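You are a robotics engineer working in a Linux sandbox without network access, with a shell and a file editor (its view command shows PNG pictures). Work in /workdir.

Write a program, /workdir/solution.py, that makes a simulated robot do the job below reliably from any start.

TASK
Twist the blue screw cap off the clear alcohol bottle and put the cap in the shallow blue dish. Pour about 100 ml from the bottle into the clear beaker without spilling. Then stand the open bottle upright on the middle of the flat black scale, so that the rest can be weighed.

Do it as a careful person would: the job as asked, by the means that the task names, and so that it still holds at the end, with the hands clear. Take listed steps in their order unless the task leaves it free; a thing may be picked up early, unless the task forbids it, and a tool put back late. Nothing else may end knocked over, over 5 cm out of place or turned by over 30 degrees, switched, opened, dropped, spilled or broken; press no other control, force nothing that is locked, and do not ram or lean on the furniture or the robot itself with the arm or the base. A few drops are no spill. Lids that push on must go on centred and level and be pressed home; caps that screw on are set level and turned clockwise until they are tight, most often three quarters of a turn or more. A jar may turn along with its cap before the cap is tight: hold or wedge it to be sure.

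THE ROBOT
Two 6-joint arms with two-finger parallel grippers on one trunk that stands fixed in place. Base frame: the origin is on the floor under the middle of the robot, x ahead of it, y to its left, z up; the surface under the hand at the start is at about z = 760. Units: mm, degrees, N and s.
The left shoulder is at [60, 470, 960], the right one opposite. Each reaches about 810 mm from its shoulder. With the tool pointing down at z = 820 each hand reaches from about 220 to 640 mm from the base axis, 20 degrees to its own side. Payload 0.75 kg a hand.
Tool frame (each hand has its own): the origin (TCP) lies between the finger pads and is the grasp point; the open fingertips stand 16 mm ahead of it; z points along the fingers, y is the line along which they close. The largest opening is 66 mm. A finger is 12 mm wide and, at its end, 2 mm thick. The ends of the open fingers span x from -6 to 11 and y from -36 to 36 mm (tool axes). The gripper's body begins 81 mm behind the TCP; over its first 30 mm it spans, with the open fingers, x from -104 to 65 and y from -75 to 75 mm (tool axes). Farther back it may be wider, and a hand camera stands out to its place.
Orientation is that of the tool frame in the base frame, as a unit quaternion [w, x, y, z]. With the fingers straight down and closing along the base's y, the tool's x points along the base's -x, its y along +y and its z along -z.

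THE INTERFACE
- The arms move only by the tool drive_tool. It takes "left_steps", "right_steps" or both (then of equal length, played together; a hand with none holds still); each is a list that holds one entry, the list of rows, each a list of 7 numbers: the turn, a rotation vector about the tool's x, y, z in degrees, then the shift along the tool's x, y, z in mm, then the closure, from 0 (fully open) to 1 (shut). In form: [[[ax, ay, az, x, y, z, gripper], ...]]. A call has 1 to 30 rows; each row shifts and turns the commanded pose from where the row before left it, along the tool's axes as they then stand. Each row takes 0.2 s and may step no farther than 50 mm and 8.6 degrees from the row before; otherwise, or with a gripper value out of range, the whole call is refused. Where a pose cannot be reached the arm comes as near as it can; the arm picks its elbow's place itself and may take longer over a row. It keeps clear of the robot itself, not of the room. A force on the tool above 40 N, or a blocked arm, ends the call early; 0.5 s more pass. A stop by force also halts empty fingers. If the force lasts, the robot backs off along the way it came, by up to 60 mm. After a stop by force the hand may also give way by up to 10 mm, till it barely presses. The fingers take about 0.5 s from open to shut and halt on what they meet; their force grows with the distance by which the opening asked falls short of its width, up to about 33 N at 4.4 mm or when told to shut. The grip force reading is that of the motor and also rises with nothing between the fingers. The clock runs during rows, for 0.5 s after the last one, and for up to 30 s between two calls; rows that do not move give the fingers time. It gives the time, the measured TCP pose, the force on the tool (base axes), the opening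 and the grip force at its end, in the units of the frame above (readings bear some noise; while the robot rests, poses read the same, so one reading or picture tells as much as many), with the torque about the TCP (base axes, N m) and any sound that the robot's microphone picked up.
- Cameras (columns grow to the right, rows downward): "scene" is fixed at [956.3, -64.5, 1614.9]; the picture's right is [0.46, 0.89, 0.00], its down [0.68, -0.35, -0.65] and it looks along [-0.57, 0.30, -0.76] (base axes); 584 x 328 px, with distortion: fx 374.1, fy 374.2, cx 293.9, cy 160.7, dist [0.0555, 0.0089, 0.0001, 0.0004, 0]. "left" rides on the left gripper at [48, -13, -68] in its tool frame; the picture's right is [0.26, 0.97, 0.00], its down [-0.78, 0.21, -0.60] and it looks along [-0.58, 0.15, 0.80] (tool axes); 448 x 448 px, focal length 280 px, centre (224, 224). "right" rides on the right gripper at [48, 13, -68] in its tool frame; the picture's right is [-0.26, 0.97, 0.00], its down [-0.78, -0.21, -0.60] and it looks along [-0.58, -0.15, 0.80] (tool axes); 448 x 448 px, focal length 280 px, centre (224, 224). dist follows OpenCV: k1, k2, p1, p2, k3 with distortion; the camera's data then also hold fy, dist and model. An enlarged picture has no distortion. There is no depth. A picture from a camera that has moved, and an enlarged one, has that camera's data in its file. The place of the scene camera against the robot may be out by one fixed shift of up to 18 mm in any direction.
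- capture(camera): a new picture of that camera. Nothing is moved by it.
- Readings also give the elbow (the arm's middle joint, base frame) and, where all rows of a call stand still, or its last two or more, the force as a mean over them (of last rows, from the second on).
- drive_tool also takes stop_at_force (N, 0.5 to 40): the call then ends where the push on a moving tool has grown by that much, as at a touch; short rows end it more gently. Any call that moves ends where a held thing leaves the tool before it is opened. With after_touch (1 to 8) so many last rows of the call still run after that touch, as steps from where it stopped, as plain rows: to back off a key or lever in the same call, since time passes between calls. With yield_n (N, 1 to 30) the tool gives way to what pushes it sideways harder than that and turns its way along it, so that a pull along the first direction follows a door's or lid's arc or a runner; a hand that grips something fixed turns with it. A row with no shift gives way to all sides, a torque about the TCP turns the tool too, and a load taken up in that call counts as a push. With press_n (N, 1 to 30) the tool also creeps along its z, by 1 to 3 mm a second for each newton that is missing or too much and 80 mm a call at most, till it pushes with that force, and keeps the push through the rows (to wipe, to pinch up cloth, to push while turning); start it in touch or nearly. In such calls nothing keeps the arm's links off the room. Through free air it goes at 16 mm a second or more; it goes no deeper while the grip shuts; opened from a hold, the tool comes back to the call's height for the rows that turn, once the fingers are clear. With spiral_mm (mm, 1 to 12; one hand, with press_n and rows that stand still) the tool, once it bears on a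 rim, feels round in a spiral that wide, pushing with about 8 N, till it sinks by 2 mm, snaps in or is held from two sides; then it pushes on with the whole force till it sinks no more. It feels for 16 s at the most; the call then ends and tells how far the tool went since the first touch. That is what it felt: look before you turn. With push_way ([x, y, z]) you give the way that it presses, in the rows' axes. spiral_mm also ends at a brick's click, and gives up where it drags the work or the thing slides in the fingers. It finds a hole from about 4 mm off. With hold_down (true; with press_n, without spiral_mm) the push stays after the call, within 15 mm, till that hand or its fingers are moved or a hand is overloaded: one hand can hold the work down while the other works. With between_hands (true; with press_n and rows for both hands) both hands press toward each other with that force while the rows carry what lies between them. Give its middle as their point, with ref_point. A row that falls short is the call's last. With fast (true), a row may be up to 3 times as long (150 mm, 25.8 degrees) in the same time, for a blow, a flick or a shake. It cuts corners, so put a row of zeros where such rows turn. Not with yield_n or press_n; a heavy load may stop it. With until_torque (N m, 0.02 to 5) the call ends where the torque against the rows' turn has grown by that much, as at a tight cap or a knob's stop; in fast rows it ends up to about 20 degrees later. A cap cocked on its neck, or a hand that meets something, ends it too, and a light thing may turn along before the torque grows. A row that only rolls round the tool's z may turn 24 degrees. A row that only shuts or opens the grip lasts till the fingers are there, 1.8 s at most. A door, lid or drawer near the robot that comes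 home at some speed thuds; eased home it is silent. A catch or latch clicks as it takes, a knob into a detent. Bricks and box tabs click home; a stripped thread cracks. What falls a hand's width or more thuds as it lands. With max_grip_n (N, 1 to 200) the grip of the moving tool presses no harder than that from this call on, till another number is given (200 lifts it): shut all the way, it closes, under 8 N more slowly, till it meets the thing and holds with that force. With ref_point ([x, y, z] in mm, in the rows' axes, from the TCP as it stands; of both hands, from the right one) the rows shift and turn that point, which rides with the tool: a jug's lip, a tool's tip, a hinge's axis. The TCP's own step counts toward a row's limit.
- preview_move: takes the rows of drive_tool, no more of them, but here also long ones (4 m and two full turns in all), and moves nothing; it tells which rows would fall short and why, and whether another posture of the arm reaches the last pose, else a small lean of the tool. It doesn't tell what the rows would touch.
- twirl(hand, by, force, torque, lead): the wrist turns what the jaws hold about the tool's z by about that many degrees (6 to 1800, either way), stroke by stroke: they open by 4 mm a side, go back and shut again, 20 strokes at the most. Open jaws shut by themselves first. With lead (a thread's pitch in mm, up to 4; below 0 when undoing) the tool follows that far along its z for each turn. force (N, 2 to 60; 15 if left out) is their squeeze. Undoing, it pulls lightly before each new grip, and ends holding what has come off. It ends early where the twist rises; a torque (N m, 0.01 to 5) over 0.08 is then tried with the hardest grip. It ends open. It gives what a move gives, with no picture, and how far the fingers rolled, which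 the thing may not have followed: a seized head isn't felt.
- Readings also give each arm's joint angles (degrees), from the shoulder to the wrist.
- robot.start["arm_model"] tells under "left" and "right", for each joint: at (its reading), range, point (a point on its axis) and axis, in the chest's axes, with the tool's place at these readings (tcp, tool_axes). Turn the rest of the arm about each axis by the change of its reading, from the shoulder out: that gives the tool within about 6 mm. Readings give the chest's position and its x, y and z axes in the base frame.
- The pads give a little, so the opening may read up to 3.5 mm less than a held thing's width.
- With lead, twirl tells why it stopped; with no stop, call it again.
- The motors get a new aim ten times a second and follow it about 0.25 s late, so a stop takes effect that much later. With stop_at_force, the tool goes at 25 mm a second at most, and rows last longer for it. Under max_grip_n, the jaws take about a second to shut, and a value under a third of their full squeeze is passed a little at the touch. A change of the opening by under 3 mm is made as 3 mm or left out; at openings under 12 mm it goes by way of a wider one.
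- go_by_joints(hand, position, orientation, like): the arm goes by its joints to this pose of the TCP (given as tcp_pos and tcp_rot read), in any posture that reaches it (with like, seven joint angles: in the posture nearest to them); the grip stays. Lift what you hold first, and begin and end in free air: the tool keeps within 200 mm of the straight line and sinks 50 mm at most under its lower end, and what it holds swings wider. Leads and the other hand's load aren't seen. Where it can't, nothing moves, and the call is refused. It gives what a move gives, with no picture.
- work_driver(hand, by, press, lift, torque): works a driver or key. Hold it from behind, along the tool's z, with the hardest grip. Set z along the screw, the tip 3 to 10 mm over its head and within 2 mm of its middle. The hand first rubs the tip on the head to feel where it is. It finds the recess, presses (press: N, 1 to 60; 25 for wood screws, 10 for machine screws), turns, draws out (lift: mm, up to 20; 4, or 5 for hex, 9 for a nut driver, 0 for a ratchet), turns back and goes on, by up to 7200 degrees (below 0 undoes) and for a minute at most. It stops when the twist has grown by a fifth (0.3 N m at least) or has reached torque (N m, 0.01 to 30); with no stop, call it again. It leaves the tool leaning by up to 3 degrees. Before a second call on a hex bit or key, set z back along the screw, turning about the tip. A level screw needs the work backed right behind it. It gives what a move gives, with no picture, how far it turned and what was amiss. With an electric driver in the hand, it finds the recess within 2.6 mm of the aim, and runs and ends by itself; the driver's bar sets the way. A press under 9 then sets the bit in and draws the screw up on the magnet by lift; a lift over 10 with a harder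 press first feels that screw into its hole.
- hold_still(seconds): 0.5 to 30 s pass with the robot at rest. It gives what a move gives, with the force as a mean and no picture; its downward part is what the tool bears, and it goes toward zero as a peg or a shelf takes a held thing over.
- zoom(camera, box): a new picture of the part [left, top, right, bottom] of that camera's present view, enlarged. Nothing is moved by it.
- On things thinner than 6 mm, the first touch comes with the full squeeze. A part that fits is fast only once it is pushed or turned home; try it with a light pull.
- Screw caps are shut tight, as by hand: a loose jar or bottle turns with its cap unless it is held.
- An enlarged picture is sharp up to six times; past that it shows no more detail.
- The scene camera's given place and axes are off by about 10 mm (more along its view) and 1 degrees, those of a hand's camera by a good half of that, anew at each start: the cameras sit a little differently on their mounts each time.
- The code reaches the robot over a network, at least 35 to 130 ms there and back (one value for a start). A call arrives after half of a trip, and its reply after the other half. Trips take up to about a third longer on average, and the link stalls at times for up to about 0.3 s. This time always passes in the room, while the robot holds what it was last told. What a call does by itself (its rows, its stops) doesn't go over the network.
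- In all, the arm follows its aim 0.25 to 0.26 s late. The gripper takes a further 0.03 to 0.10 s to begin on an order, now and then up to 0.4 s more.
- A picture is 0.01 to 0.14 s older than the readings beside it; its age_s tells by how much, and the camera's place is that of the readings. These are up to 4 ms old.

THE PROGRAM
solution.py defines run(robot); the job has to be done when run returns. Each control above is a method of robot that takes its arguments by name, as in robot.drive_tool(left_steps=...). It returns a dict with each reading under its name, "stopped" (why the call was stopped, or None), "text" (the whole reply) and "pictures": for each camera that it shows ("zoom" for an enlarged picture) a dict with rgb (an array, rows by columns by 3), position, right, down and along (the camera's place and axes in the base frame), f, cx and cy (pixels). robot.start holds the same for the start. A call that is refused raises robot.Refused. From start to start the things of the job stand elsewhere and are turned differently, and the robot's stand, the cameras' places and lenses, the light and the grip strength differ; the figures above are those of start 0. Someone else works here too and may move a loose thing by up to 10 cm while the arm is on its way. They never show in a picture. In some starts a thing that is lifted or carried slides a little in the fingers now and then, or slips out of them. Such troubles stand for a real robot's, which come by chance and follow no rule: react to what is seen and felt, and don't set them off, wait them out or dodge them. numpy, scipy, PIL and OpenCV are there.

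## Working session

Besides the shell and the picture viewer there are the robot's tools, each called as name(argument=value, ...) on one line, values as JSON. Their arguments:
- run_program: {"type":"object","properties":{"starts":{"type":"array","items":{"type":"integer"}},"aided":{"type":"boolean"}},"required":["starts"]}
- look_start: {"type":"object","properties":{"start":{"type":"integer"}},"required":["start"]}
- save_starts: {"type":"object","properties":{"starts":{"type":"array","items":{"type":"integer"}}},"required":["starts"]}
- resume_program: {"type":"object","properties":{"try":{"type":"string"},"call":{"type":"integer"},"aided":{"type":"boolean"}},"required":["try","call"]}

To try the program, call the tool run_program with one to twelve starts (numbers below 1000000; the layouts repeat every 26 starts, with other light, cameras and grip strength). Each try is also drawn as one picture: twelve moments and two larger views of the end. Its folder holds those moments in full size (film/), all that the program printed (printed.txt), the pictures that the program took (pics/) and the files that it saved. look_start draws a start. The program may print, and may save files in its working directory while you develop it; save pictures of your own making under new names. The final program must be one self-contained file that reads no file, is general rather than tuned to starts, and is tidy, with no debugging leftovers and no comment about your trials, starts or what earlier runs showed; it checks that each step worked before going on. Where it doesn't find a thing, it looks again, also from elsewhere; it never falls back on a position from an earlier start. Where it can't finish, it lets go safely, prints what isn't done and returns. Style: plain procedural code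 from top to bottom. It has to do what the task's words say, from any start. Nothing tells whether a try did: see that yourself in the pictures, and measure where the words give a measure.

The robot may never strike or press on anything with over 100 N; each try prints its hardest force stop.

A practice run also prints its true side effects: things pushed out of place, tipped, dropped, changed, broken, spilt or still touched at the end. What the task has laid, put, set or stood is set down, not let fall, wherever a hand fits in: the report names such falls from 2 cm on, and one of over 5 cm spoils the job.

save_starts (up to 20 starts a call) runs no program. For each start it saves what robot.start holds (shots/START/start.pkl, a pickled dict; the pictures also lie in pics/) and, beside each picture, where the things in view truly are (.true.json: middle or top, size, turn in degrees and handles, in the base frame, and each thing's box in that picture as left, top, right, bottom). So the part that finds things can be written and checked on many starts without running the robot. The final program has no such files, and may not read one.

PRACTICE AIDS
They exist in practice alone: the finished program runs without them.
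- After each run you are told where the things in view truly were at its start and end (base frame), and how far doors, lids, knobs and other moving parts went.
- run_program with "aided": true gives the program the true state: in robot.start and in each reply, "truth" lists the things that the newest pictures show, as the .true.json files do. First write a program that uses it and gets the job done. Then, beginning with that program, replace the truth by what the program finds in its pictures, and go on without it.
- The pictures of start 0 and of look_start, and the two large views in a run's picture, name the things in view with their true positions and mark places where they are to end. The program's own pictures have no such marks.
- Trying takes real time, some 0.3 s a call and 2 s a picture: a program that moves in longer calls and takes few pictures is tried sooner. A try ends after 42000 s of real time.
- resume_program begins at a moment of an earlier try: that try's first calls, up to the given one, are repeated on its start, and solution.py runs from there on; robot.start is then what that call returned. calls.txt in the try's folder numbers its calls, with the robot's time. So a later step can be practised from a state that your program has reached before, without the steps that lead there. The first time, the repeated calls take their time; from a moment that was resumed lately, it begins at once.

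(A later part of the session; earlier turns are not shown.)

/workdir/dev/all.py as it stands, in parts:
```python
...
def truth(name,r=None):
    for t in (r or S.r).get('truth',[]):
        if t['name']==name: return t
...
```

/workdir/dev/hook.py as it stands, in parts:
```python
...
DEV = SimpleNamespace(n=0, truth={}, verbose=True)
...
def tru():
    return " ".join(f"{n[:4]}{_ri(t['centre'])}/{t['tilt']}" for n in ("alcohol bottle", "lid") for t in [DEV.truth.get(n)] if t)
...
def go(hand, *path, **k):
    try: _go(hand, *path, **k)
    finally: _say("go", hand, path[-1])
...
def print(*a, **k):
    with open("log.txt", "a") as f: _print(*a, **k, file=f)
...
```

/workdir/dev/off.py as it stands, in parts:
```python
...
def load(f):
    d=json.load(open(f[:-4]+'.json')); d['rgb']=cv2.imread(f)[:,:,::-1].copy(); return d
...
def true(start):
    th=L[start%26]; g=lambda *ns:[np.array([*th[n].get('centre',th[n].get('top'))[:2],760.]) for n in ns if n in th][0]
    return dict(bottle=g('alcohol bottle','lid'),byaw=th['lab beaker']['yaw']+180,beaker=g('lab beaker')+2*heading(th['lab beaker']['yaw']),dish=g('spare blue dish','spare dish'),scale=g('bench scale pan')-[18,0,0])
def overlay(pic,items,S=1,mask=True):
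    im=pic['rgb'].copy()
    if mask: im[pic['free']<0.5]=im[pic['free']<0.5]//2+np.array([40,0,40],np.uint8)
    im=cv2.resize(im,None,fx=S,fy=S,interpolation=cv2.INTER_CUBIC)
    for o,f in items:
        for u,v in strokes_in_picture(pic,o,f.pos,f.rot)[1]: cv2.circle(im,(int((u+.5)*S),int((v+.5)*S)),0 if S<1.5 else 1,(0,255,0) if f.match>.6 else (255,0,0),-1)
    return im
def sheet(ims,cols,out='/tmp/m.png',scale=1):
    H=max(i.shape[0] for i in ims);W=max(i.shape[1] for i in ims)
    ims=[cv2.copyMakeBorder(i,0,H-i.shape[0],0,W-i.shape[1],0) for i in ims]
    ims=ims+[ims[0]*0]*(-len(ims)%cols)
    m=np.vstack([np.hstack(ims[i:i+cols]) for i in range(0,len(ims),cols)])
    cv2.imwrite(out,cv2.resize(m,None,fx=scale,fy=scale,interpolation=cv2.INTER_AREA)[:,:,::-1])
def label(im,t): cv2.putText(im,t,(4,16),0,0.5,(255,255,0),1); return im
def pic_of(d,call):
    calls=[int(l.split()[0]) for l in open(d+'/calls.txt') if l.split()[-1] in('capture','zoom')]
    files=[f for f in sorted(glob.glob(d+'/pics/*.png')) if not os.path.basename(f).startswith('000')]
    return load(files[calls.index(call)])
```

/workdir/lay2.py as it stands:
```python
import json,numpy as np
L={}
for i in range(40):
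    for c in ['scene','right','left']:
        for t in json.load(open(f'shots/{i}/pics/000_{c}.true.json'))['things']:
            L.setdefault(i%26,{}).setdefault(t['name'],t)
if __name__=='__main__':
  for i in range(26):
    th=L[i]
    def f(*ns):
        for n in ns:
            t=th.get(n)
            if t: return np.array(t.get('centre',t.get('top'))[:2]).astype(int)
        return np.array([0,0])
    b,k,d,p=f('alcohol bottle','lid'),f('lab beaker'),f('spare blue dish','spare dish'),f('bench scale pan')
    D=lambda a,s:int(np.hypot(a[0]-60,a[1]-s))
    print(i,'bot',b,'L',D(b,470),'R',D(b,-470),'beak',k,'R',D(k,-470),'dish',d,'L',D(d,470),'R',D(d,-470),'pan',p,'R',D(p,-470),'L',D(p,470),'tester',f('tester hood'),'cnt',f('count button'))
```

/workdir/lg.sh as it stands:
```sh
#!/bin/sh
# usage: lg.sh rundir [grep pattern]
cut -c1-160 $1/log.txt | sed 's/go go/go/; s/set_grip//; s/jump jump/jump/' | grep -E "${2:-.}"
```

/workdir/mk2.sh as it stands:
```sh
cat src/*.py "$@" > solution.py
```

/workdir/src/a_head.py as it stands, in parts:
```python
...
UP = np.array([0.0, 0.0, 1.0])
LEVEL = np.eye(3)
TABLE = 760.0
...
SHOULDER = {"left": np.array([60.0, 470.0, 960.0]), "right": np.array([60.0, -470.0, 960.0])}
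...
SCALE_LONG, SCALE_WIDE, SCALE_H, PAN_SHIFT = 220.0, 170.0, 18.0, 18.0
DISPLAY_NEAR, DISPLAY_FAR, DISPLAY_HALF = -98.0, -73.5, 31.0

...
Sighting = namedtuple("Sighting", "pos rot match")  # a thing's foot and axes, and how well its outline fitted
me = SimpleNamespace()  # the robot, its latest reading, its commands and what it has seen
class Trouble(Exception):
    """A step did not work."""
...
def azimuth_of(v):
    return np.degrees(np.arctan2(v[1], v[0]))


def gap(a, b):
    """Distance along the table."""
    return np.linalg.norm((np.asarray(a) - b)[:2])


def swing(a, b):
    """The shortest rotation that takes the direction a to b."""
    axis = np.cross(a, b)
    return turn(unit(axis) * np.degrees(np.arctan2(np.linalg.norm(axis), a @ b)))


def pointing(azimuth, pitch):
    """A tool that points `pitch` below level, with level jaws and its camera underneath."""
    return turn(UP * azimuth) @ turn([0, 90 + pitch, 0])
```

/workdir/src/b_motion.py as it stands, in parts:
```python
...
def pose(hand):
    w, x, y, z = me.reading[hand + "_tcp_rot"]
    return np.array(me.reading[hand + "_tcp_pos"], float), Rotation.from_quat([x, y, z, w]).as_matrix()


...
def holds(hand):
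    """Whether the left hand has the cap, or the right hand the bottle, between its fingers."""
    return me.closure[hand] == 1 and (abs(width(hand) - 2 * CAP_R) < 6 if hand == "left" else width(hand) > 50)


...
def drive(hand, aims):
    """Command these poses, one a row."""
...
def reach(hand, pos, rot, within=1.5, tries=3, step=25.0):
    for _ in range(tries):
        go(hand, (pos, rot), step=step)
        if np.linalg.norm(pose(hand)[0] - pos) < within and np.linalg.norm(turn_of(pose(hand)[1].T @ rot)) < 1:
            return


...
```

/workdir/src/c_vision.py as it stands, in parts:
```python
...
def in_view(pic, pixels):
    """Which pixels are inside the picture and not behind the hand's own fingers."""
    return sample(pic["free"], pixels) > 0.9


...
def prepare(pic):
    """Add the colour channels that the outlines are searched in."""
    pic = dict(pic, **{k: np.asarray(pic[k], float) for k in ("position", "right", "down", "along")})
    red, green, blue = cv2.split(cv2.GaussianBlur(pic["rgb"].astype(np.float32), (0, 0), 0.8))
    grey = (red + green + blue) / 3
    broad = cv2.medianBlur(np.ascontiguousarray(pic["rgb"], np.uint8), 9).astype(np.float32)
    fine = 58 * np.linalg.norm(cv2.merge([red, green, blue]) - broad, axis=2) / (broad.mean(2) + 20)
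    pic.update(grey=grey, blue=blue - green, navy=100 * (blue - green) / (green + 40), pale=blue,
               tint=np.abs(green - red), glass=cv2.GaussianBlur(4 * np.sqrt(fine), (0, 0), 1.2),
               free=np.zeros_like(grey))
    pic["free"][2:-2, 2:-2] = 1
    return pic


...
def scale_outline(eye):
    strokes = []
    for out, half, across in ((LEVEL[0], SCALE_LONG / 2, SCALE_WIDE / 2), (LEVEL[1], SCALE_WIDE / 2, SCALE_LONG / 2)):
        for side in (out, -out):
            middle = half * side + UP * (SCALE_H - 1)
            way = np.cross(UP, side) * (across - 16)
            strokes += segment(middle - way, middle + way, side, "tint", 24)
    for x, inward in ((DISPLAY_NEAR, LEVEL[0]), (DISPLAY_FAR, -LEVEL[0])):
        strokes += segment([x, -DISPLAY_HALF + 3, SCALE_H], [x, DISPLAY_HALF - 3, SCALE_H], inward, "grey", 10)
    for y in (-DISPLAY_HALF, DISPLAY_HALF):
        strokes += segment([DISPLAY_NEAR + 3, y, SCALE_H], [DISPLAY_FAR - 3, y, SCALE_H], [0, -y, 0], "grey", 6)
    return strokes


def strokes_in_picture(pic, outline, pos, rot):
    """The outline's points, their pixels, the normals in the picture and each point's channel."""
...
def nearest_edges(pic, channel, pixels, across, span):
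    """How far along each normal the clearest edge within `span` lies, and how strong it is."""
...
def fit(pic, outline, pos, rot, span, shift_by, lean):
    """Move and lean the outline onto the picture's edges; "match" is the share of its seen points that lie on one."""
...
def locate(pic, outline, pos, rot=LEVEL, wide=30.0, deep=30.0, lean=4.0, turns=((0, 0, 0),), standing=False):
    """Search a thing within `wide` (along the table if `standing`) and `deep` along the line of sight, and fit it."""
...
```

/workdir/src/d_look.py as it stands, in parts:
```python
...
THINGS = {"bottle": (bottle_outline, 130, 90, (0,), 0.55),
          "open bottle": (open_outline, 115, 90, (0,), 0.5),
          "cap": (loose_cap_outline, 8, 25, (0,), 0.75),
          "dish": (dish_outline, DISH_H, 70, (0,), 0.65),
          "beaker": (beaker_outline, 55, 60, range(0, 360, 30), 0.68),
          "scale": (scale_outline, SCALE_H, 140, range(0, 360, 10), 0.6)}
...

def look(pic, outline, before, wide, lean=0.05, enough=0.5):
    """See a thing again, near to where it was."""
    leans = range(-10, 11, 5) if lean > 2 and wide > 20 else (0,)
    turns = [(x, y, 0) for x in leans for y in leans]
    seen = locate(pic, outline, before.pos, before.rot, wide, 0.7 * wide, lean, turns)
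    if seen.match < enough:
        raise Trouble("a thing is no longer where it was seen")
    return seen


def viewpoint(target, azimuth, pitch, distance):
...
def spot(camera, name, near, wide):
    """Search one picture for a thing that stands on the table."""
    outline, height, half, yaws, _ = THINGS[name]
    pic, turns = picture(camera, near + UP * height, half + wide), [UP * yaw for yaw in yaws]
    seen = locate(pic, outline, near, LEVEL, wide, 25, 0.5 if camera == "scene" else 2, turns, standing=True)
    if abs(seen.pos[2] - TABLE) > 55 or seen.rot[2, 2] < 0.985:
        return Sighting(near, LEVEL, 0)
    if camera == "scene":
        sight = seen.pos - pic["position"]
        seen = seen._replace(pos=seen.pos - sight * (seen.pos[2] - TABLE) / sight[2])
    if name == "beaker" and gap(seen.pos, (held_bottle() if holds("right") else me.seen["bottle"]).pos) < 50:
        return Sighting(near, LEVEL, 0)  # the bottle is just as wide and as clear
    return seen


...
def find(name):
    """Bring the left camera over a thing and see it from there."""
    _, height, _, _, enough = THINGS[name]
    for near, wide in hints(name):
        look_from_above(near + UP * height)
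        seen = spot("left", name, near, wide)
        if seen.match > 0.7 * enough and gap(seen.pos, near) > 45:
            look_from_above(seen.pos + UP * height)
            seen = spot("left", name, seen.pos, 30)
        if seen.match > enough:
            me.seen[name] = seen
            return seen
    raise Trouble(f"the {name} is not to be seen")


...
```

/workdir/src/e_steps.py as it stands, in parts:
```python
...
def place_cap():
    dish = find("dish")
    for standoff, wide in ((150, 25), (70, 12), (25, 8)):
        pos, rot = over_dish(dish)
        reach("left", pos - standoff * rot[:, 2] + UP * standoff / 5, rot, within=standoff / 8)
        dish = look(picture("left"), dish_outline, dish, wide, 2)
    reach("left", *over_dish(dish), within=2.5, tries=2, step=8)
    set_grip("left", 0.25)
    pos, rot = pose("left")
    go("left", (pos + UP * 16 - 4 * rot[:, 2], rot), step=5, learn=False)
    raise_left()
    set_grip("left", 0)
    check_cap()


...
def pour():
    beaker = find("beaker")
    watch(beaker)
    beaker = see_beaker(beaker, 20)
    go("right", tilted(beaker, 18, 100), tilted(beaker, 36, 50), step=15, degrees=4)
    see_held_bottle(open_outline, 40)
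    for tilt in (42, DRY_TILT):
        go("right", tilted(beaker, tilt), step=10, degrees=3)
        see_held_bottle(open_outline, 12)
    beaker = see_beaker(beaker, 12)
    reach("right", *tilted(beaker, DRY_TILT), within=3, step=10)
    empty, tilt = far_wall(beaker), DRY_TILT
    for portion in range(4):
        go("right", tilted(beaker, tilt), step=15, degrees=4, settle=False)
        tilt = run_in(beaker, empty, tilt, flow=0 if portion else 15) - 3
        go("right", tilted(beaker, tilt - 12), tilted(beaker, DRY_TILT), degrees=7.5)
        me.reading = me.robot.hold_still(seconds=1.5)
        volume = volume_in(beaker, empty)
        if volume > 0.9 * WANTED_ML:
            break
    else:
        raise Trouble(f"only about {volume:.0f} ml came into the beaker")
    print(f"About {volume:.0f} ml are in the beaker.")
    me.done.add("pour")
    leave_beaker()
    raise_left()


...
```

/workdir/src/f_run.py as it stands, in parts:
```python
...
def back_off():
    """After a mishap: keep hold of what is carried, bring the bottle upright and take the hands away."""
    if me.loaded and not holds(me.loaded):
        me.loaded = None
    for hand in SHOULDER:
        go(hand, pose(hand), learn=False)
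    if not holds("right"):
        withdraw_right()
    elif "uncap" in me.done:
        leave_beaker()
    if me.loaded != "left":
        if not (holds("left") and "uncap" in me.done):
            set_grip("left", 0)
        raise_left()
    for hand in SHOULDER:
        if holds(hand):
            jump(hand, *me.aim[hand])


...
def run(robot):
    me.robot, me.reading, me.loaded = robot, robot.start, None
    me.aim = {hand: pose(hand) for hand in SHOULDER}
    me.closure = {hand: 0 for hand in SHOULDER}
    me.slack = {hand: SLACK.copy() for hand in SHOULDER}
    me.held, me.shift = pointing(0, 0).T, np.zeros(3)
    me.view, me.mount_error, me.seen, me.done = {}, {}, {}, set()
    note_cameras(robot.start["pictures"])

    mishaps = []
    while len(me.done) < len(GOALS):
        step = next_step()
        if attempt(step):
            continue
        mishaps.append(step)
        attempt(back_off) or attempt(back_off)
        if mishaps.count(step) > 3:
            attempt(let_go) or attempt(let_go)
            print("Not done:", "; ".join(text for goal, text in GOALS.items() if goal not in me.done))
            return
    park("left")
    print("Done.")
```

View /tmp/m.png

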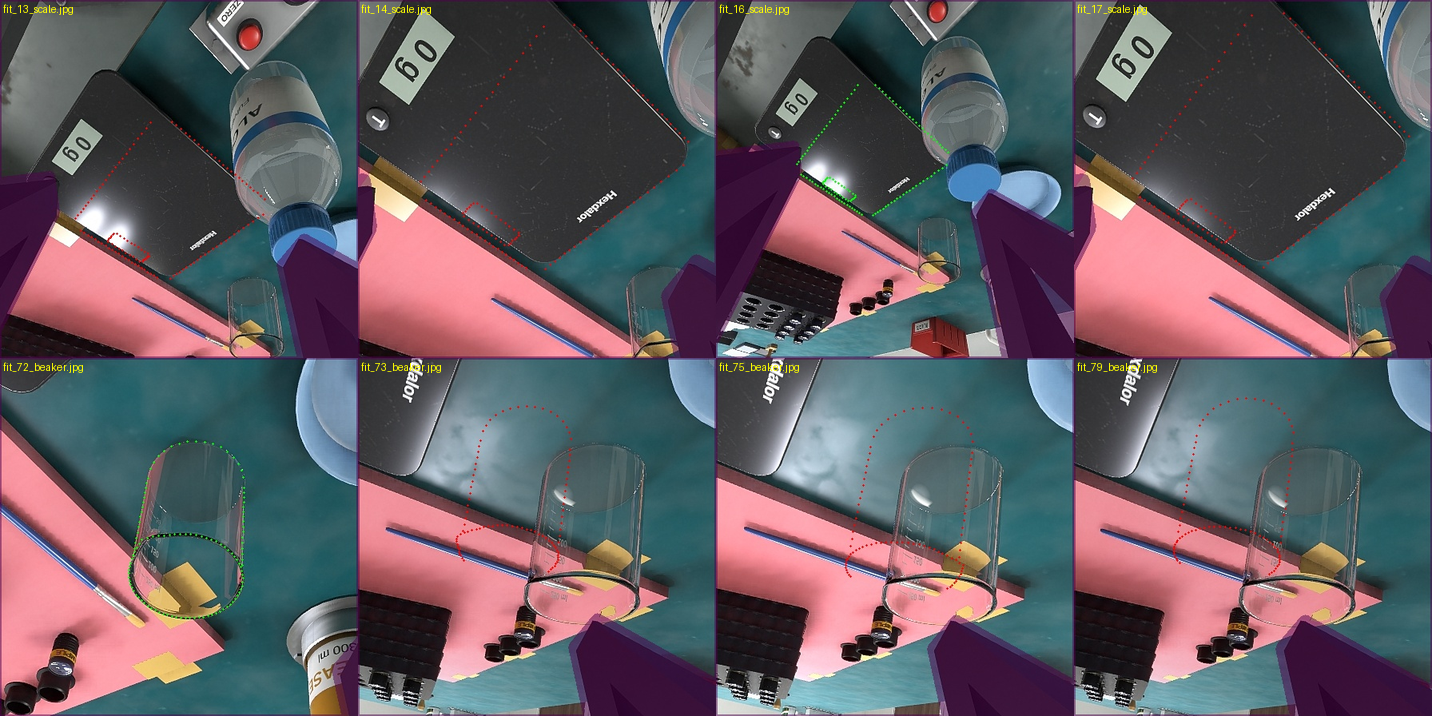

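```bash
cd /workdir; cat >> dev/off.py <<'EOF'
import pickle
def sees(r,who=None,what=None):
    for f in sorted(glob.glob(r+'/see_*.pkl')):
        geo,call,free,name,pos,a,k,res,w=pickle.load(open(f,'rb'))
        if (who and w not in who) or (what and name[:-8] not in what): continue
        pic=prepare(dict(pic_of(r,call),**geo)); pic['free']=free.astype(np.float32)
        yield SimpleNamespace(pic=pic,call=call,outline=globals()[name],name=name[:-8],pos=pos,a=a,k=k,res=Sighting(*res),who=w,n=int(f[-6:-4]) if f[-7]=='_' else int(f[-7:-4]))
EOF
for r in runs/041_start* runs/038_start*; do echo -n "${r#runs/} "; grep ' see ' $r/log.txt | grep -E 'scale m=' | awk '{printf "%s:%s ", substr($4,1,2), substr($6,3)}' | cut -c1-80; echo -n "   "; grep ' see ' $r/log.txt | grep 'see_beaker' | head -1 | sed 's/.*d=//' ; done | paste - - | cut -c1-170
```

```text
041_start113 fi:0.24 fi:0.91 fi:0.95 fi:0.78 st:0.72 fi:0.80 	   [ 7.4  4.4 -5.4] lean=[2.1 1.2]
041_start114 fi:0.94 fi:0.98 fi:0.75 fi:0.76 st:0.73 fi:0.81 	   [ -8.6  -1.3 -10.3] lean=[-4.2 -1. ]
041_start115 fi:0.93 fi:0.60 fi:0.80 fi:0.77 st:0.73 fi:0.79 	   [ 9.2 -2.6 -6.3] lean=[-2.3 -1.1]
041_start116 fi:0.94 fi:0.81 fi:0.77 st:0.72 fi:0.73 	   [-4.4  3.7  8.3] lean=[ 0.3 -1.2]
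041_start117 fi:0.81 fi:0.77 fi:0.73 fi:0.65 st:0.64 fi:0.63 	   [ 9.1 -0.5 -2.1] lean=[1.5 1.4]
041_start118 fi:0.95 fi:0.92 fi:0.81 st:0.84 fi:0.84 	   [-14.5 -10.5 -11.7] lean=[-2.1 -1.7]
041_start119 fi:0.97 fi:0.68 fi:0.55 fi:0.52 fi:0.91 fi:0.77 st:0.75 fi:0.82 	   [ -7.6 -15.   -3.2] lean=[ 0.4 -0.7]
041_start120 fi:0.96 fi:0.96 fi:0.93 fi:0.82 st:0.74 fi:0.82 	   [ 5.2 11.3 -5.3] lean=[-2.3  1.4]
041_start121 fi:0.95 fi:0.95 fi:0.94 fi:0.75 st:0.69 fi:0.72 	   [  2.  -11.5  -0.2] lean=[-1.2 -0.2]
041_start122 fi:0.83 fi:0.51 fi:0.55 fi:0.37 fi:0.62 fi:0.44 fi:0.28 fi:0.27 fi:0.19 fi:0.32 	   [-13.3 -14.3 -17.3] lean=[3.  5.2]
041_start123 fi:0.85 fi:0.92 fi:0.77 st:0.73 fi:0.77 	   [ 2.3 10.4  5.9] lean=[ 3.7 -1.2]
041_start124 fi:0.71 fi:0.70 fi:0.66 st:0.64 fi:0.62 	   [11.   0.7 -1.2] lean=[2.6 1.9]
038_start100 fi:0.93 fi:0.63 fi:0.92 fi:0.77 st:0.72 fi:0.80 	   [18.6 10.5 -2.3] lean=[0.8 3.7]
038_start101 fi:0.77 fi:0.78 fi:0.70 st:0.62 fi:0.69 	   [ 0.6  9.1 -5.5] lean=[-1.9  2.3]
038_start104 fi:0.94 fi:0.92 fi:0.92 fi:0.80 fi:0.69 st:0.70 fi:0.73 	   [ 10.4 -15.5   2.4] lean=[6.1 0.4]
038_start105 fi:0.96 fi:0.59 fi:0.56 fi:0.79 fi:0.77 st:0.72 fi:0.81 	   [ 0.5 -5.4 -3.1] lean=[0.8 1. ]
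038_start108 fi:0.79 fi:0.78 fi:0.77 fi:0.63 st:0.60 fi:0.63 	   [  0.4 -12.6  -2. ] lean=[0.5 0.5]
038_start110 fi:0.77 fi:0.77 fi:0.61 st:0.63 fi:0.64 	   [ -5.5 -25.7   2.4] lean=[2.  0.2]
038_start111 fi:0.96 fi:0.92 fi:0.73 st:0.72 fi:0.75 	   [13.5  8.6 -2.8] lean=[3.2 5.3]
038_start112 fi:0.54 fi:1.00 fi:0.97 fi:0.75 fi:0.73 st:0.75 fi:0.69 	   [-11.   -9.6 -10.8] lean=[-0.1 -1.1]
```

```bash
cd /workdir; cat > dev/s1.py <<'EOF'
exec(open('/workdir/dev/off.py').read())
ims=[]
for r in sys.argv[1:]:
    for s in sees(r,what=['scale']):
        if s.res.match<0.7 and len(ims)<12: ims.append(label(overlay(s.pic,[(s.outline,s.res)]),f"{r[-3:]} {s.n} {s.res.match:.2f}"))
sheet(ims,4,scale=.8)
EOF
python3 dev/s1.py runs/041_start113 runs/041_start115 runs/041_start117 runs/041_start119 runs/041_start124
```

```text
(no output)
```

View /tmp/m.png

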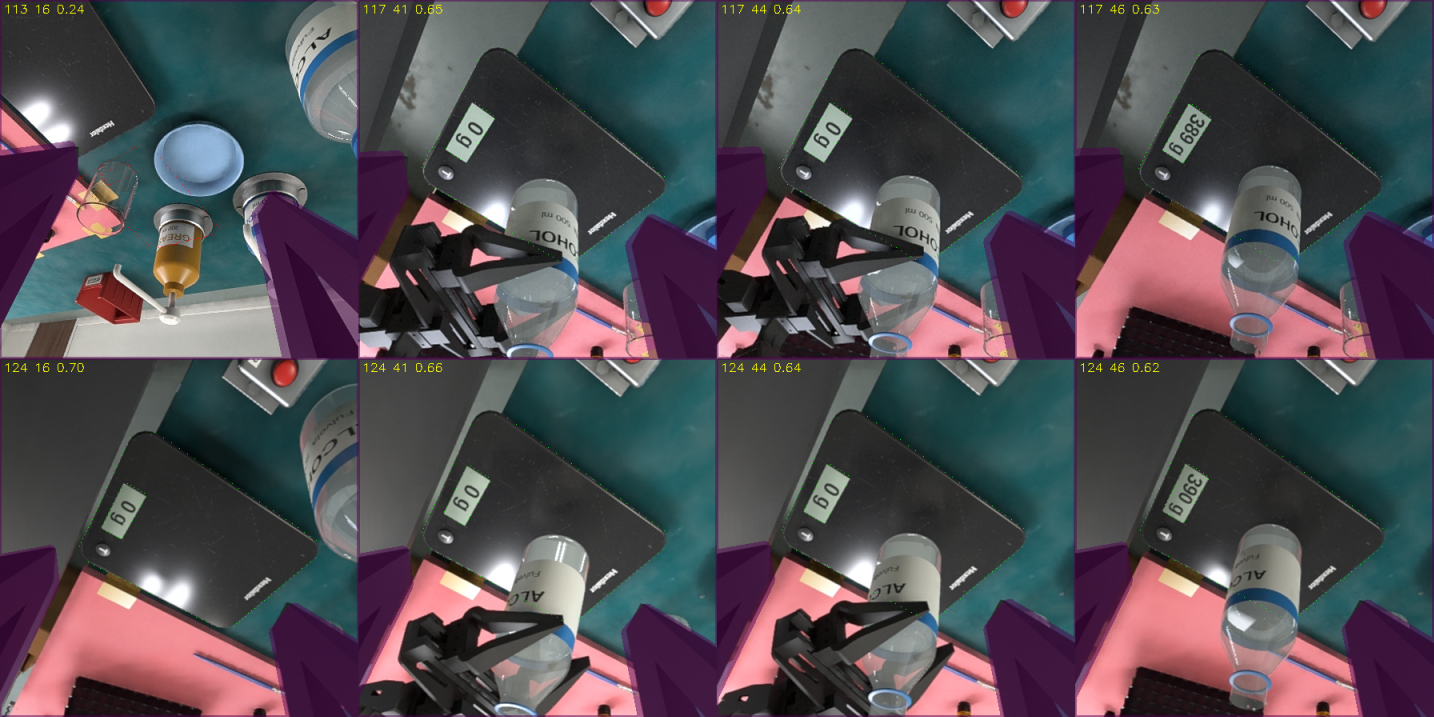

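```bash
cd /workdir; python3 - <<'EOF'
def sub(f, a, b):
    s = open(f).read(); assert s.count(a) == 1, (f, a, s.count(a)); open(f, 'w').write(s.replace(a, b))
C='src/c_vision.py'; D='src/d_look.py'; F='src/f_run.py'
sub(C, """               tint=np.abs(green - red), glass=cv2.GaussianBlur(4 * np.sqrt(fine), (0, 0), 1.2),
               free=np.zeros_like(grey))""", """               unblack=np.abs(green - red) + 0.35 * np.minimum(grey, 140),
               glass=cv2.GaussianBlur(4 * np.sqrt(fine), (0, 0), 1.2), free=np.zeros_like(grey))""")
sub(C, 'side, "tint", 24)', 'side, "unblack", 24)')
sub(C, 'inward, "grey", 10)', 'inward, "grey", 20)')
sub(C, '[0, -y, 0], "grey", 6)', '[0, -y, 0], "grey", 10)')
sub(D, """    seen = locate(pic, outline, near, LEVEL, wide, 25, 0.5 if camera == "scene" else 2, turns, standing=True)
    if abs(seen.pos[2] - TABLE) > 55 or seen.rot[2, 2] < 0.985:""", """    ground, lean = (LEVEL, 0.5) if camera == "scene" else (me.ground, 2)
    seen = locate(pic, outline, near, ground, wide, 25, lean, turns, standing=True)
    if abs(seen.pos[2] - TABLE) > 55 or seen.rot[2, 2] < 0.975:""")
sub(D, """            me.seen[name] = seen
            return seen""", """            me.seen[name], me.ground = seen, swing(UP, seen.rot[:, 2])
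            return seen""")
sub(F, "me.held, me.shift = pointing(0, 0).T, np.zeros(3)", "me.held, me.shift, me.ground = pointing(0, 0).T, np.zeros(3), LEVEL")
EOF
cat > dev/s2.py <<'EOF'
exec(open('/workdir/dev/off.py').read())
for r in sys.argv[1:]:
    start=int(r.split('start')[1]); T=true(start); ground=LEVEL; o=[]
    for s in list(sees(r,who=['find']))[:int(os.environ.get('N',99))]:
        a=list(s.a); a[0]=ground
        if s.name=='scale':
            f=locate(s.pic,s.outline,s.pos,*a,**s.k); yaw=azimuth_of(f.rot[:,0])
            ok=gap(f.pos,T['scale'])<45 and abs(yaw)<12
            o.append(f"{s.res.match:.2f}>{f.match:.2f}{'' if ok else 'X'}")
        elif s.res.match>THINGS[s.name][4]: ground=swing(UP,s.res.rot[:,2])
    print(r[5:],' '.join(o),flush=True)
EOF
(N=22 python3 dev/s2.py runs/041_start122; python3 dev/s2.py runs/041_start11[3-6]) > /tmp/a.txt & python3 dev/s2.py runs/041_start11[7-9] runs/041_start12[0134] > /tmp/b.txt; wait; cat /tmp/a.txt /tmp/b.txt
```

```text
041_start122 0.51>0.83 0.55>0.50X 0.37>0.42X 0.62>0.79 0.44>0.47X 0.28>0.29X 0.27>0.26X 0.19>0.33X 0.32>0.44X 0.55>0.84 0.48>0.51X 0.41>0.41X 0.60>0.80 0.51>0.47X 0.30>0.29X
041_start113 0.24>0.35X 0.91>0.70 0.95>0.69 0.78>0.76 0.80>0.64
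041_start114 0.75>0.73 0.76>0.66 0.81>0.69
041_start115 0.80>0.72 0.77>0.72 0.79>0.66
041_start116 0.81>0.69 0.77>0.72 0.73>0.71
041_start117 0.73>0.86 0.65>0.83 0.63>0.78
041_start118 0.92>0.82 0.81>0.74 0.84>0.75
041_start119 0.91>0.71 0.77>0.62 0.82>0.62
041_start120 0.93>0.80 0.82>0.76 0.82>0.70
041_start121 0.94>0.81 0.75>0.63 0.72>0.66
041_start123 0.92>0.75 0.77>0.73 0.77>0.70
041_start124 0.70>0.81 0.66>0.83 0.62>0.79
```

```bash
cd /workdir; cat > dev/s3.py <<'EOF'
exec(open('/workdir/dev/off.py').read())
Ws=[(0,140),(0.1,140),(0.15,140),(0.2,100),(0.15,255)]
for r in sys.argv[1:]:
    o=[]
    for s in sees(r,what=['scale']):
        if s.res.match<0.62 or r.endswith('122') and s.n<60: continue
        rgb=cv2.GaussianBlur(s.pic['rgb'].astype(np.float32),(0,0),.8); tint=np.abs(rgb[...,1]-rgb[...,0]); m=[]
        for w,c in Ws:
            s.pic['unblack']=tint+w*np.minimum(s.pic['grey'],c)
            m.append(fit(s.pic,s.outline,s.res.pos,s.res.rot,8,12,2).match)
        o.append(m)
    print(r[5:],(100*np.min(o,0)).astype(int),(100*np.max(o,0)).astype(int),flush=True)
EOF
python3 dev/s3.py runs/041_start*
```

```text
041_start113 [75 73 70 71 72] [91 91 90 89 82]
041_start114 [75 73 73 72 72] [83 79 78 77 77]
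041_start115 [73 71 71 69 71] [80 80 77 76 78]
041_start116 [73 73 73 74 73] [80 79 79 78 78]
041_start117 [65 73 70 68 71] [76 79 80 83 78]
041_start118 [81 73 70 70 66] [91 81 78 78 76]
041_start119 [75 71 69 68 68] [91 83 77 78 77]
041_start120 [75 75 73 73 73] [91 86 83 85 84]
041_start121 [74 69 65 67 65] [92 86 83 79 83]Traceback (most recent call last):
  File "/workdir/dev/s3.py", line 12, in <module>
    print(r[5:],(100*np.min(o,0)).astype(int),(100*np.max(o,0)).astype(int),flush=True)
                     ~~~~~~^^^^^
    return _wrapreduction(a, np.minimum, 'min', axis, None, out,
                          keepdims=keepdims, initial=initial, where=where)
    return ufunc.reduce(obj, axis, dtype, out, **passkwargs)
           ~~~~~~~~~~~~^^^^^^^^^^^^^^^^^^^^^^^^^^^^^^^^^^^^^
ValueError: zero-size array to reduction operation minimum which has no identity
```

```bash
cd /workdir; cat > dev/s4.py <<'EOF'
exec(open('/workdir/dev/off.py').read())
for r in sys.argv[1:]:
    for s in list(sees(r,what=['scale']))[:2]:
        if s.res.match<0.62: continue
        rgb=cv2.GaussianBlur(s.pic['rgb'].astype(np.float32),(0,0),.8); tint=np.abs(rgb[...,1]-rgb[...,0])
        for w in (0,0.1):
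            s.pic['unblack']=tint+w*np.minimum(s.pic['grey'],140)
            f=fit(s.pic,s.outline,s.res.pos,s.res.rot,8,12,2)
            pts,px,ac,ch=strokes_in_picture(s.pic,s.outline,f.pos,f.rot); out=[]; i=0
            for st in s.outline(0):
                n=len(st[0]); sh,stn=nearest_edges(s.pic,st[3],px[i:i+n],ac[i:i+n],4); v=in_view(s.pic,px[i:i+n]); i+=n
                out.append(f"{np.median(sh[v]):4.1f}/{np.median(stn[v]):2.0f}/{np.mean(((abs(sh)<1)&(stn>2))[v])*100:3.0f}" if v.any() else '     -     ')
            print(r[-3:],w,f"{f.match:.2f}",' '.join(out))
EOF
echo "            far         near        left        right       dnear dfar dright dleft"; python3 dev/s4.py runs/041_start11[4789] runs/041_start12[14]
```

```text
            far         near        left        right       dnear dfar dright dleft
114 0 0.81 -0.7/12/ 32 -0.4/ 5/ 88  0.2/ 7/ 96  0.1/15/ 96  0.0/59/ 95  0.2/59/ 95  4.0/22/  0  0.3/56/100
114 0.1 0.80 -0.6/13/ 27 -0.4/ 5/ 83  0.2/ 6/ 96  0.1/17/ 96  0.0/58/ 95  0.2/59/ 95  4.0/26/  0  0.5/56/100
114 0 0.79 -0.0/13/ 83 -0.3/ 6/ 92  0.1/ 8/100  0.8/ 1/ 25 -0.1/72/100  0.1/75/100 -0.0/71/100  2.2/68/  0
114 0.1 0.75  0.1/14/ 83 -0.4/ 5/ 83  0.1/ 7/ 96  0.3/ 1/  8 -0.0/72/100  0.1/74/100 -0.1/71/100  2.0/69/  0
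117 0 0.76 -0.0/10/100 -0.6/ 2/  8  0.1/ 4/ 88  0.2/ 4/ 88 -0.0/47/100 -0.0/50/100  0.1/49/100  2.2/46/  0
117 0.1 0.79  0.0/11/100 -0.5/ 4/ 83  0.0/ 4/ 88  0.6/ 3/ 42 -0.1/48/100  0.1/50/100 -0.1/50/100  2.1/46/  0
117 0 0.67 -0.1/12/ 96 -0.6/ 2/ 21 -0.1/ 5/ 92  0.5/ 1/ 38 -0.0/57/100 -0.0/59/100  0.1/55/100  2.1/57/  0
117 0.1 0.75  0.0/13/ 96 -0.7/ 4/ 67  0.0/ 5/ 92  0.2/ 1/ 21 -0.1/57/100  0.0/59/100 -0.0/54/100  2.0/56/  0
118 0 0.91  0.0/14/100 -0.4/ 3/ 92  0.1/ 5/ 96  0.0/ 9/100  0.0/61/100  0.1/64/100 -0.1/64/100  2.2/61/  0
118 0.1 0.81 -0.0/15/100 -0.5/ 2/ 29  0.1/ 5/ 96  0.1/11/100  0.1/61/100  0.1/65/100 -0.0/65/100  2.2/62/  0
118 0 0.81  0.1/13/ 58 -0.3/ 3/ 92  0.1/ 6/ 96 -0.0/ 6/ 75 -0.0/60/100  0.2/63/100 -0.1/63/100  2.3/56/  0
118 0.1 0.74 -0.1/13/ 62 -1.2/ 3/ 42  0.0/ 5/ 96  0.1/ 7/ 75  0.1/60/100  0.1/64/100 -0.0/63/100  2.3/56/  0
119 0 0.91 -0.1/12/100 -0.2/ 5/ 92  0.1/ 6/ 92  0.1/ 6/ 92 -0.1/56/100  0.0/56/100  0.1/55/100  2.0/54/  0
119 0.1 0.83 -0.0/13/100 -0.4/ 4/ 83  0.0/ 5/ 96  0.6/ 3/ 50 -0.1/57/100  0.0/57/100  0.1/55/100  2.1/55/  0
119 0 0.79 -0.1/12/ 75 -0.4/ 4/ 92  0.1/ 6/ 92  0.4/ 2/ 42 -0.1/58/100 -0.0/59/100  0.0/58/100  2.2/55/  0
119 0.1 0.72  0.0/13/ 75 -0.4/ 3/ 71  0.0/ 6/ 92 -0.3/ 1/ 12 -0.1/57/100  0.0/60/100 -0.0/58/100  2.2/56/  0
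121 0 0.93 -0.0/12/100 -0.3/ 5/ 96  0.0/ 6/100  0.1/ 6/ 96 -0.0/59/100  0.1/59/100  0.1/58/100  2.3/55/  0
121 0.1 0.86 -0.0/13/ 96 -0.2/ 5/ 96  0.1/ 6/ 96  0.3/ 4/ 79 -0.0/59/100  0.1/60/100  0.2/58/100  2.4/57/  0
121 0 0.75  0.4/11/ 47 -0.5/ 4/ 88  0.3/ 6/ 88  0.0/ 4/ 58 -0.0/58/100  0.2/60/100  4.0/35/  0  0.3/57/100
121 0.1 0.74 -0.2/12/ 44 -0.8/ 3/ 75  0.2/ 5/100  0.3/ 4/ 58  0.0/58/100  0.3/60/100  4.0/33/  0  0.3/58/100
124 0 0.71 -0.0/10/100 -0.9/ 1/  0  0.1/ 4/ 79  0.3/ 4/ 83 -0.0/32/100  0.0/44/100  0.1/39/100  2.0/37/  0
124 0.1 0.75 -0.0/11/100 -0.4/ 4/ 79  0.1/ 4/ 67  0.4/ 2/ 33 -0.1/32/100  0.0/43/100  0.0/40/100  2.2/37/  0
124 0 0.70 -0.0/12/100 -1.0/ 2/ 12  0.0/ 6/ 92  0.2/ 1/ 42 -0.1/43/100 -0.1/53/100  0.1/45/100  2.1/46/  0
124 0.1 0.74  0.0/13/100 -0.6/ 5/ 83  0.0/ 5/ 92 -0.6/ 1/ 12 -0.2/43/100  0.0/53/100 -0.0/45/100  2.0/47/  0
```

```bash
cd /workdir; python3 - <<'EOF'
def sub(f, a, b):
    s = open(f).read(); assert s.count(a) == 1, (f, a, s.count(a)); open(f, 'w').write(s.replace(a, b))
C='src/c_vision.py'; D='src/d_look.py'
sub(C, """               unblack=np.abs(green - red) + 0.35 * np.minimum(grey, 140),
               glass=cv2.GaussianBlur(4 * np.sqrt(fine), (0, 0), 1.2), free=np.zeros_like(grey))""", """               tint=np.abs(green - red), glass=cv2.GaussianBlur(4 * np.sqrt(fine), (0, 0), 1.2),
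               free=np.zeros_like(grey))""")
sub(C, 'side, "unblack", 24)', 'side, "tint", 24)')
sub('src/a_head.py', '-73.5, 31.0', '-73.5, 30.0')
sub(D, '''def look(pic, outline, before, wide, lean=0.05, enough=0.5):
    """See a thing again, near to where it was."""
    leans = range(-10, 11, 5) if lean > 2 and wide > 20 else (0,)
    turns = [(x, y, 0) for x in leans for y in leans]
    seen = locate(pic, outline, before.pos, before.rot, wide, 0.7 * wide, lean, turns)
    if seen.match < enough:
        raise Trouble("a thing is no longer where it was seen")
    return seen
''', '''def look(pic, outline, before, wide, lean=0.05, enough=0.5):
    """See a thing again, near to where it was or else a little farther off."""
    for span in (wide, 1.6 * wide + 20):
        leans = range(-10, 11, 5) if lean > 1 and span > 22 else (0,)
        turns = [(x, y, 0) for x in leans for y in leans]
        seen = locate(pic, outline, before.pos, before.rot, span, 0.7 * span, lean, turns)
        if seen.match > enough:
            return seen
    raise Trouble(f"the {outline.__name__.removesuffix('_outline')} is no longer where it was seen")
''')
EOF
(N=22 python3 dev/s2.py runs/041_start122; python3 dev/s2.py runs/041_start11[3-6]) > /tmp/a.txt & python3 dev/s2.py runs/041_start11[7-9] runs/041_start12[0134] > /tmp/b.txt; wait; cat /tmp/a.txt /tmp/b.txt
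cat > dev/s5.py <<'EOF'
exec(open('/workdir/dev/off.py').read())
for s in sees('runs/041_start122',who=['see_beaker']):
    t=time.time(); f=look(s.pic,s.outline,Sighting(s.pos,s.a[0],1),22,2,.55); print(f.match,f.pos-s.pos,f.rot[:2,2]*57.3,time.time()-t)
EOF
python3 dev/s5.py
```

```text
041_start122 0.51>0.62 0.55>0.44X 0.37>0.41X 0.62>0.65 0.44>0.46X 0.28>0.38X 0.27>0.28X 0.19>0.23X 0.32>0.42X 0.55>0.80 0.48>0.50X 0.41>0.40X 0.60>0.66 0.51>0.46X 0.30>0.39X
041_start113 0.24>0.33X 0.91>0.89 0.95>0.95 0.78>0.87 0.80>0.88
041_start114 0.75>0.97 0.76>0.85 0.81>0.84
041_start115 0.80>0.96 0.77>0.86 0.79>0.87
041_start116 0.81>0.82 0.77>0.87 0.73>0.89
041_start117 0.73>0.81 0.65>0.76 0.63>0.73
041_start118 0.92>0.97 0.81>0.88 0.84>0.90
041_start119 0.91>0.96 0.77>0.74 0.82>0.84
041_start120 0.93>0.97 0.82>0.88 0.82>0.88
041_start121 0.94>0.97 0.75>0.75 0.72>0.76
041_start123 0.92>0.96 0.77>0.85 0.77>0.85
041_start124 0.70>0.78 0.66>0.76 0.62>0.72
0.7263157894736842 [31.5 15.4  7.7] [2.4 5.5] 1.278303861618042
0.6736842105263158 [32.9 11.9  1.5] [3.7 3.2] 1.242265224456787
0.7052631578947368 [36.7  7.6 -1.9] [2.1 5.5] 1.329895257949829
0.7052631578947368 [29.5 16.6  9.5] [0.8 8.1] 1.428091287612915
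```

```bash
cd /workdir; sed -i 's/beaker = see_beaker(beaker, 20)/beaker = see_beaker(beaker, 30)/' src/e_steps.py; cat > dev/d1.py <<'EOF'
import sys,re,numpy as np
rows={}
for r in sys.argv[1:]:
    step=None;cnt={}
    for l in open(r+'/log.txt'):
        if l.startswith('STEP'): step=l.split()[1]; cnt={}
        m=re.match(r'#\d+ see \d+ (\S+) (\S+) m=(\S+) pos=\[.*?\] d=\[(.*?)\]',l)
        if m and m[1] not in('find','calibrate') and float(m[3])>.4:
            k=(step,m[1]); cnt[k]=cnt.get(k,0)+1
            rows.setdefault(k+(cnt[k],),[]).append([float(m[3])]+[float(x) for x in m[4].split()])
for k,v in rows.items():
    v=np.array(v); print(f"{k[0][:10]:10} {k[1][:10]:10} {k[2]} n={len(v):2} m {v[:,0].min():.2f}/{np.median(v[:,0]):.2f}",' '.join(f"[{v[:,i].min():3.0f} {v[:,i].mean():3.0f} {v[:,i].max():3.0f}]" for i in (1,2,3)))
EOF
python3 dev/d1.py runs/038_start* runs/041_start*; ./lg.sh runs/041_start123 | sed -n '/STEP place_cap/,/STEP pour/p'
```

```text
take_by_ca close_in   1 n=20 m 0.91/1.00 [ -3   2   6] [ -7  -1   2] [ -5   1   8]
take_by_ca close_in   2 n=20 m 0.89/0.99 [ -2   0   3] [ -2   0   2] [ -4  -1   0]
take_by_ca close_in   3 n=20 m 0.84/0.97 [ -1   0   2] [ -2   0   2] [ -2  -0   1]
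hand_over  grip_body  1 n=20 m 0.55/0.62 [-16  -0  10] [-19  -2  16] [-17  -2  15]
hand_over  grip_body  2 n=20 m 0.54/0.62 [ -5  -1   6] [ -1   1   3] [ -2   0   4]
hand_over  grip_body  3 n=20 m 0.47/0.67 [ -1   0   2] [ -1   0   2] [ -3  -0   2]
hand_over  grip_body  4 n=18 m 0.43/0.56 [ -1   0   2] [ -1  -0   0] [ -2  -0   1]
unscrew    see_held_b 1 n=20 m 0.59/0.65 [-21  -1  22] [-23  -4  14] [ -7   2   8]
unscrew    close_in   1 n=20 m 0.81/0.96 [ -2   1   4] [ -4  -0   3] [ -4  -0   5]
unscrew    close_in   2 n=20 m 0.74/0.93 [ -2   0   2] [ -1   0   2] [ -3  -0   1]
unscrew    close_in   3 n=20 m 0.69/0.86 [ -2  -0   1] [ -1   0   2] [ -1   0   2]
unscrew    unscrew    1 n=20 m 0.90/0.99 [ -1   1   2] [ -2  -0   2] [ -1   3   5]
place_cap  place_cap  1 n=20 m 0.99/1.00 [ -9   2  13] [-14   2  21] [ -5  -1   4]
place_cap  place_cap  2 n=20 m 0.98/1.00 [ -5   1   6] [ -5   0   9] [ -4  -1   1]
place_cap  place_cap  3 n=20 m 0.83/0.95 [ -2   1   4] [ -2   0   4] [ -2  -1   1]
pour       see_beaker 1 n=19 m 0.74/0.84 [-14   2  19] [-26  -3  11] [-12  -3   8]
pour       see_held_b 1 n=19 m 0.58/0.68 [-23   1  27] [-19   0  12] [-17  -1  14]
pour       see_held_b 2 n=19 m 0.55/0.60 [ -3  -0   3] [ -6  -1   7] [ -4  -0   4]
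pour       see_held_b 3 n=19 m 0.56/0.62 [ -2   0   3] [ -9  -0   6] [ -2  -0   2]
pour       see_beaker 2 n=19 m 0.71/0.81 [ -2  -0   1] [ -2   0   3] [ -4   0   3]
stand_on_s see_held_b 1 n=19 m 0.52/0.58 [-23  -1  21] [ -6   3  20] [-11   1  19]
stand_on_s see_held_b 2 n=19 m 0.52/0.57 [ -1   0   2] [ -2   0   3] [ -2  -0   1]
stand_on_s stand_on_s 1 n=19 m 0.60/0.72 [ -0  -0   0] [ -2  -0   0] [ -1   0   1]
stand_on_s see_held_b 3 n=19 m 0.51/0.59 [ -2  -0   1] [ -1   0   3] [ -0   0   2]
stand_on_s check_bott 1 n=19 m 0.85/0.89 [ -1   1   4] [  0   3   6] [  0   5   6]
STEP place_cap
STATE 092_place_cap 92
#93 jump look_from_above t=134 l [ 466   53 1058] miss=[  1  -3 -23] 2.4 F=[ 14 -14   6] w=31.8 alco[ 442 -168  911]/1 lid[ 471   46 1046]/29
#94 see 26 find dish m=1.00 pos=[605 -88 769] d=[ 7.3 -3.7 -8.3] lean=[1.3 2.1]
#95 go place_cap t=137 l [488  26 916] miss=[-1  0 -3] 0.6 F=[ 3 -3 -2] w=31.8 alco[ 442 -168  911]/1 lid[489  13 907]/55
#96 see 27 place_cap dish m=0.99 pos=[618 -72 766] d=[12.8 15.9 -2.7] lean=[0.8 1.6]
#97 go place_cap t=139 l [544  -8 852] miss=[ 0  1 -3] 0.4 F=[-3  1  0] w=31.8 alco[ 442 -168  911]/1 lid[546 -20 844]/55
#98 see 28 place_cap dish m=0.98 pos=[619 -73 764] d=[ 1.4 -1.3 -1.9] lean=[0.7 1.6]
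#99 go place_cap t=141 l [573 -36 818] miss=[ 1  1 -1] 0.2 F=[ 3 -3  0] w=31.8 alco[ 442 -168  911]/1 lid[575 -49 810]/55
#100 see 29 place_cap dish m=0.98 pos=[619 -73 764] d=[-0.5 -0.3 -0.5] lean=[0.7 1.8]
#101 go place_cap t=143 l [586 -51 797] miss=[ 0  1 -2] 0.7 F=[ 13 -12  -2] w=31.8 alco[ 442 -168  912]/1 lid[588 -64 789]/55
#102 grip0.25 place_cap t=144 l [586 -51 797] miss=[0 0 0] 0.0 F=[ 5 -4 -1] w=49.8 alco[ 442 -168  912]/1 lid[595 -70 773]/2
#103 go place_cap t=146 l [581 -45 800] miss=[ -3   4 -15] 1.9 F=[-3  4 -3] w=49.8 alco[ 442 -168  912]/1 lid[590 -66 772]/0
#104 go raise_left t=150 l [ 493   43 1040] miss=[1 0 0] 0.5 F=[ 4 -4 -1] w=49.8 alco[ 442 -168  912]/1 lid[585 -64 772]/0
#105 grip0 place_cap t=151 l [ 494   44 1040] miss=[0 0 0] 0.0 F=[ 3 -2 -1] w=65.8 alco[ 442 -168  912]/1 lid[585 -64 772]/0
#106 jump look_from_above t=153 l [ 461   60 1061] miss=[-1  0 -8] 0.7 F=[-19  16 -10] w=65.8 alco[ 442 -168  913]/1 lid[585 -64 772]/0
#107 see 30 find dish m=0.99 pos=[590 -85 769] d=[-15.5   2.7   0.1] lean=[1.3 2.1]
STEP pour
```

```bash
cd /workdir; python3 - <<'EOF'
def sub(f, a, b):
    s = open(f).read(); assert s.count(a) == 1, (f, a, s.count(a)); open(f, 'w').write(s.replace(a, b))
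D='src/d_look.py'; E='src/e_steps.py'; F='src/f_run.py'
sub(D, '''    """See a thing again, near to where it was or else a little farther off."""
    for span in (wide, 1.6 * wide + 20):
        leans = range(-10, 11, 5) if lean > 1 and span > 22 else (0,)
        turns = [(x, y, 0) for x in leans for y in leans]
''', '''    """See a thing again, near to where it was. A wide search, as after a long move, is widened and tries leans too."""
    leans = range(-10, 11, 5) if wide > 20 and lean > 1 else (0,)
    turns = [(x, y, 0) for x in leans for y in leans]
    for span in (wide, wide + 35) if wide > 20 else (wide,):
''')
sub(E, """    go("left", (pos + UP * 16 - 4 * rot[:, 2], rot), step=5, learn=False)
""", """    reach("left", pos + UP * 16 - 3 * rot[:, 2], rot, within=5, step=5)
""")
sub(F, """    if me.loaded and not holds(me.loaded):
        me.loaded = None
    for hand in SHOULDER:
        go(hand, pose(hand), learn=False)
""", """    for hand in SHOULDER:
        go(hand, pose(hand), learn=False)
    if me.loaded and not holds(me.loaded):
        me.loaded = None
""")
EOF
cat > dev/inj.py <<'EOF'

# injected troubles, chosen by the bottle's place
def drop(hand):
    me.closure[hand] = 0; drive(hand, [me.aim[hand]] * 2); me.closure[hand] = 1; drive(hand, [me.aim[hand]] * 4)
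    print("INJECTED drop", hand, tru()); raise Trouble("injected drop")
DEV.once = set()
def once(tag):
    first = tag not in DEV.once; DEV.once.add(tag); return first
_carry, _place = carry_to_meeting, place_cap
def carry_to_meeting():
    if once("b"):
        pos, rot = pose("left"); reach("left", pos + UP * 35, rot, within=5, step=12); drop("left")
    _carry()
def place_cap():
    if once("c"):
        if DEV.truth["lab beaker"]["centre"][0] > 560: find("dish")
        drop("left")
    _place()
EOF
sh mk2.sh dev/hook.py dev/inj.py; python3 -c "import solution"
```

```text
(no output)
```

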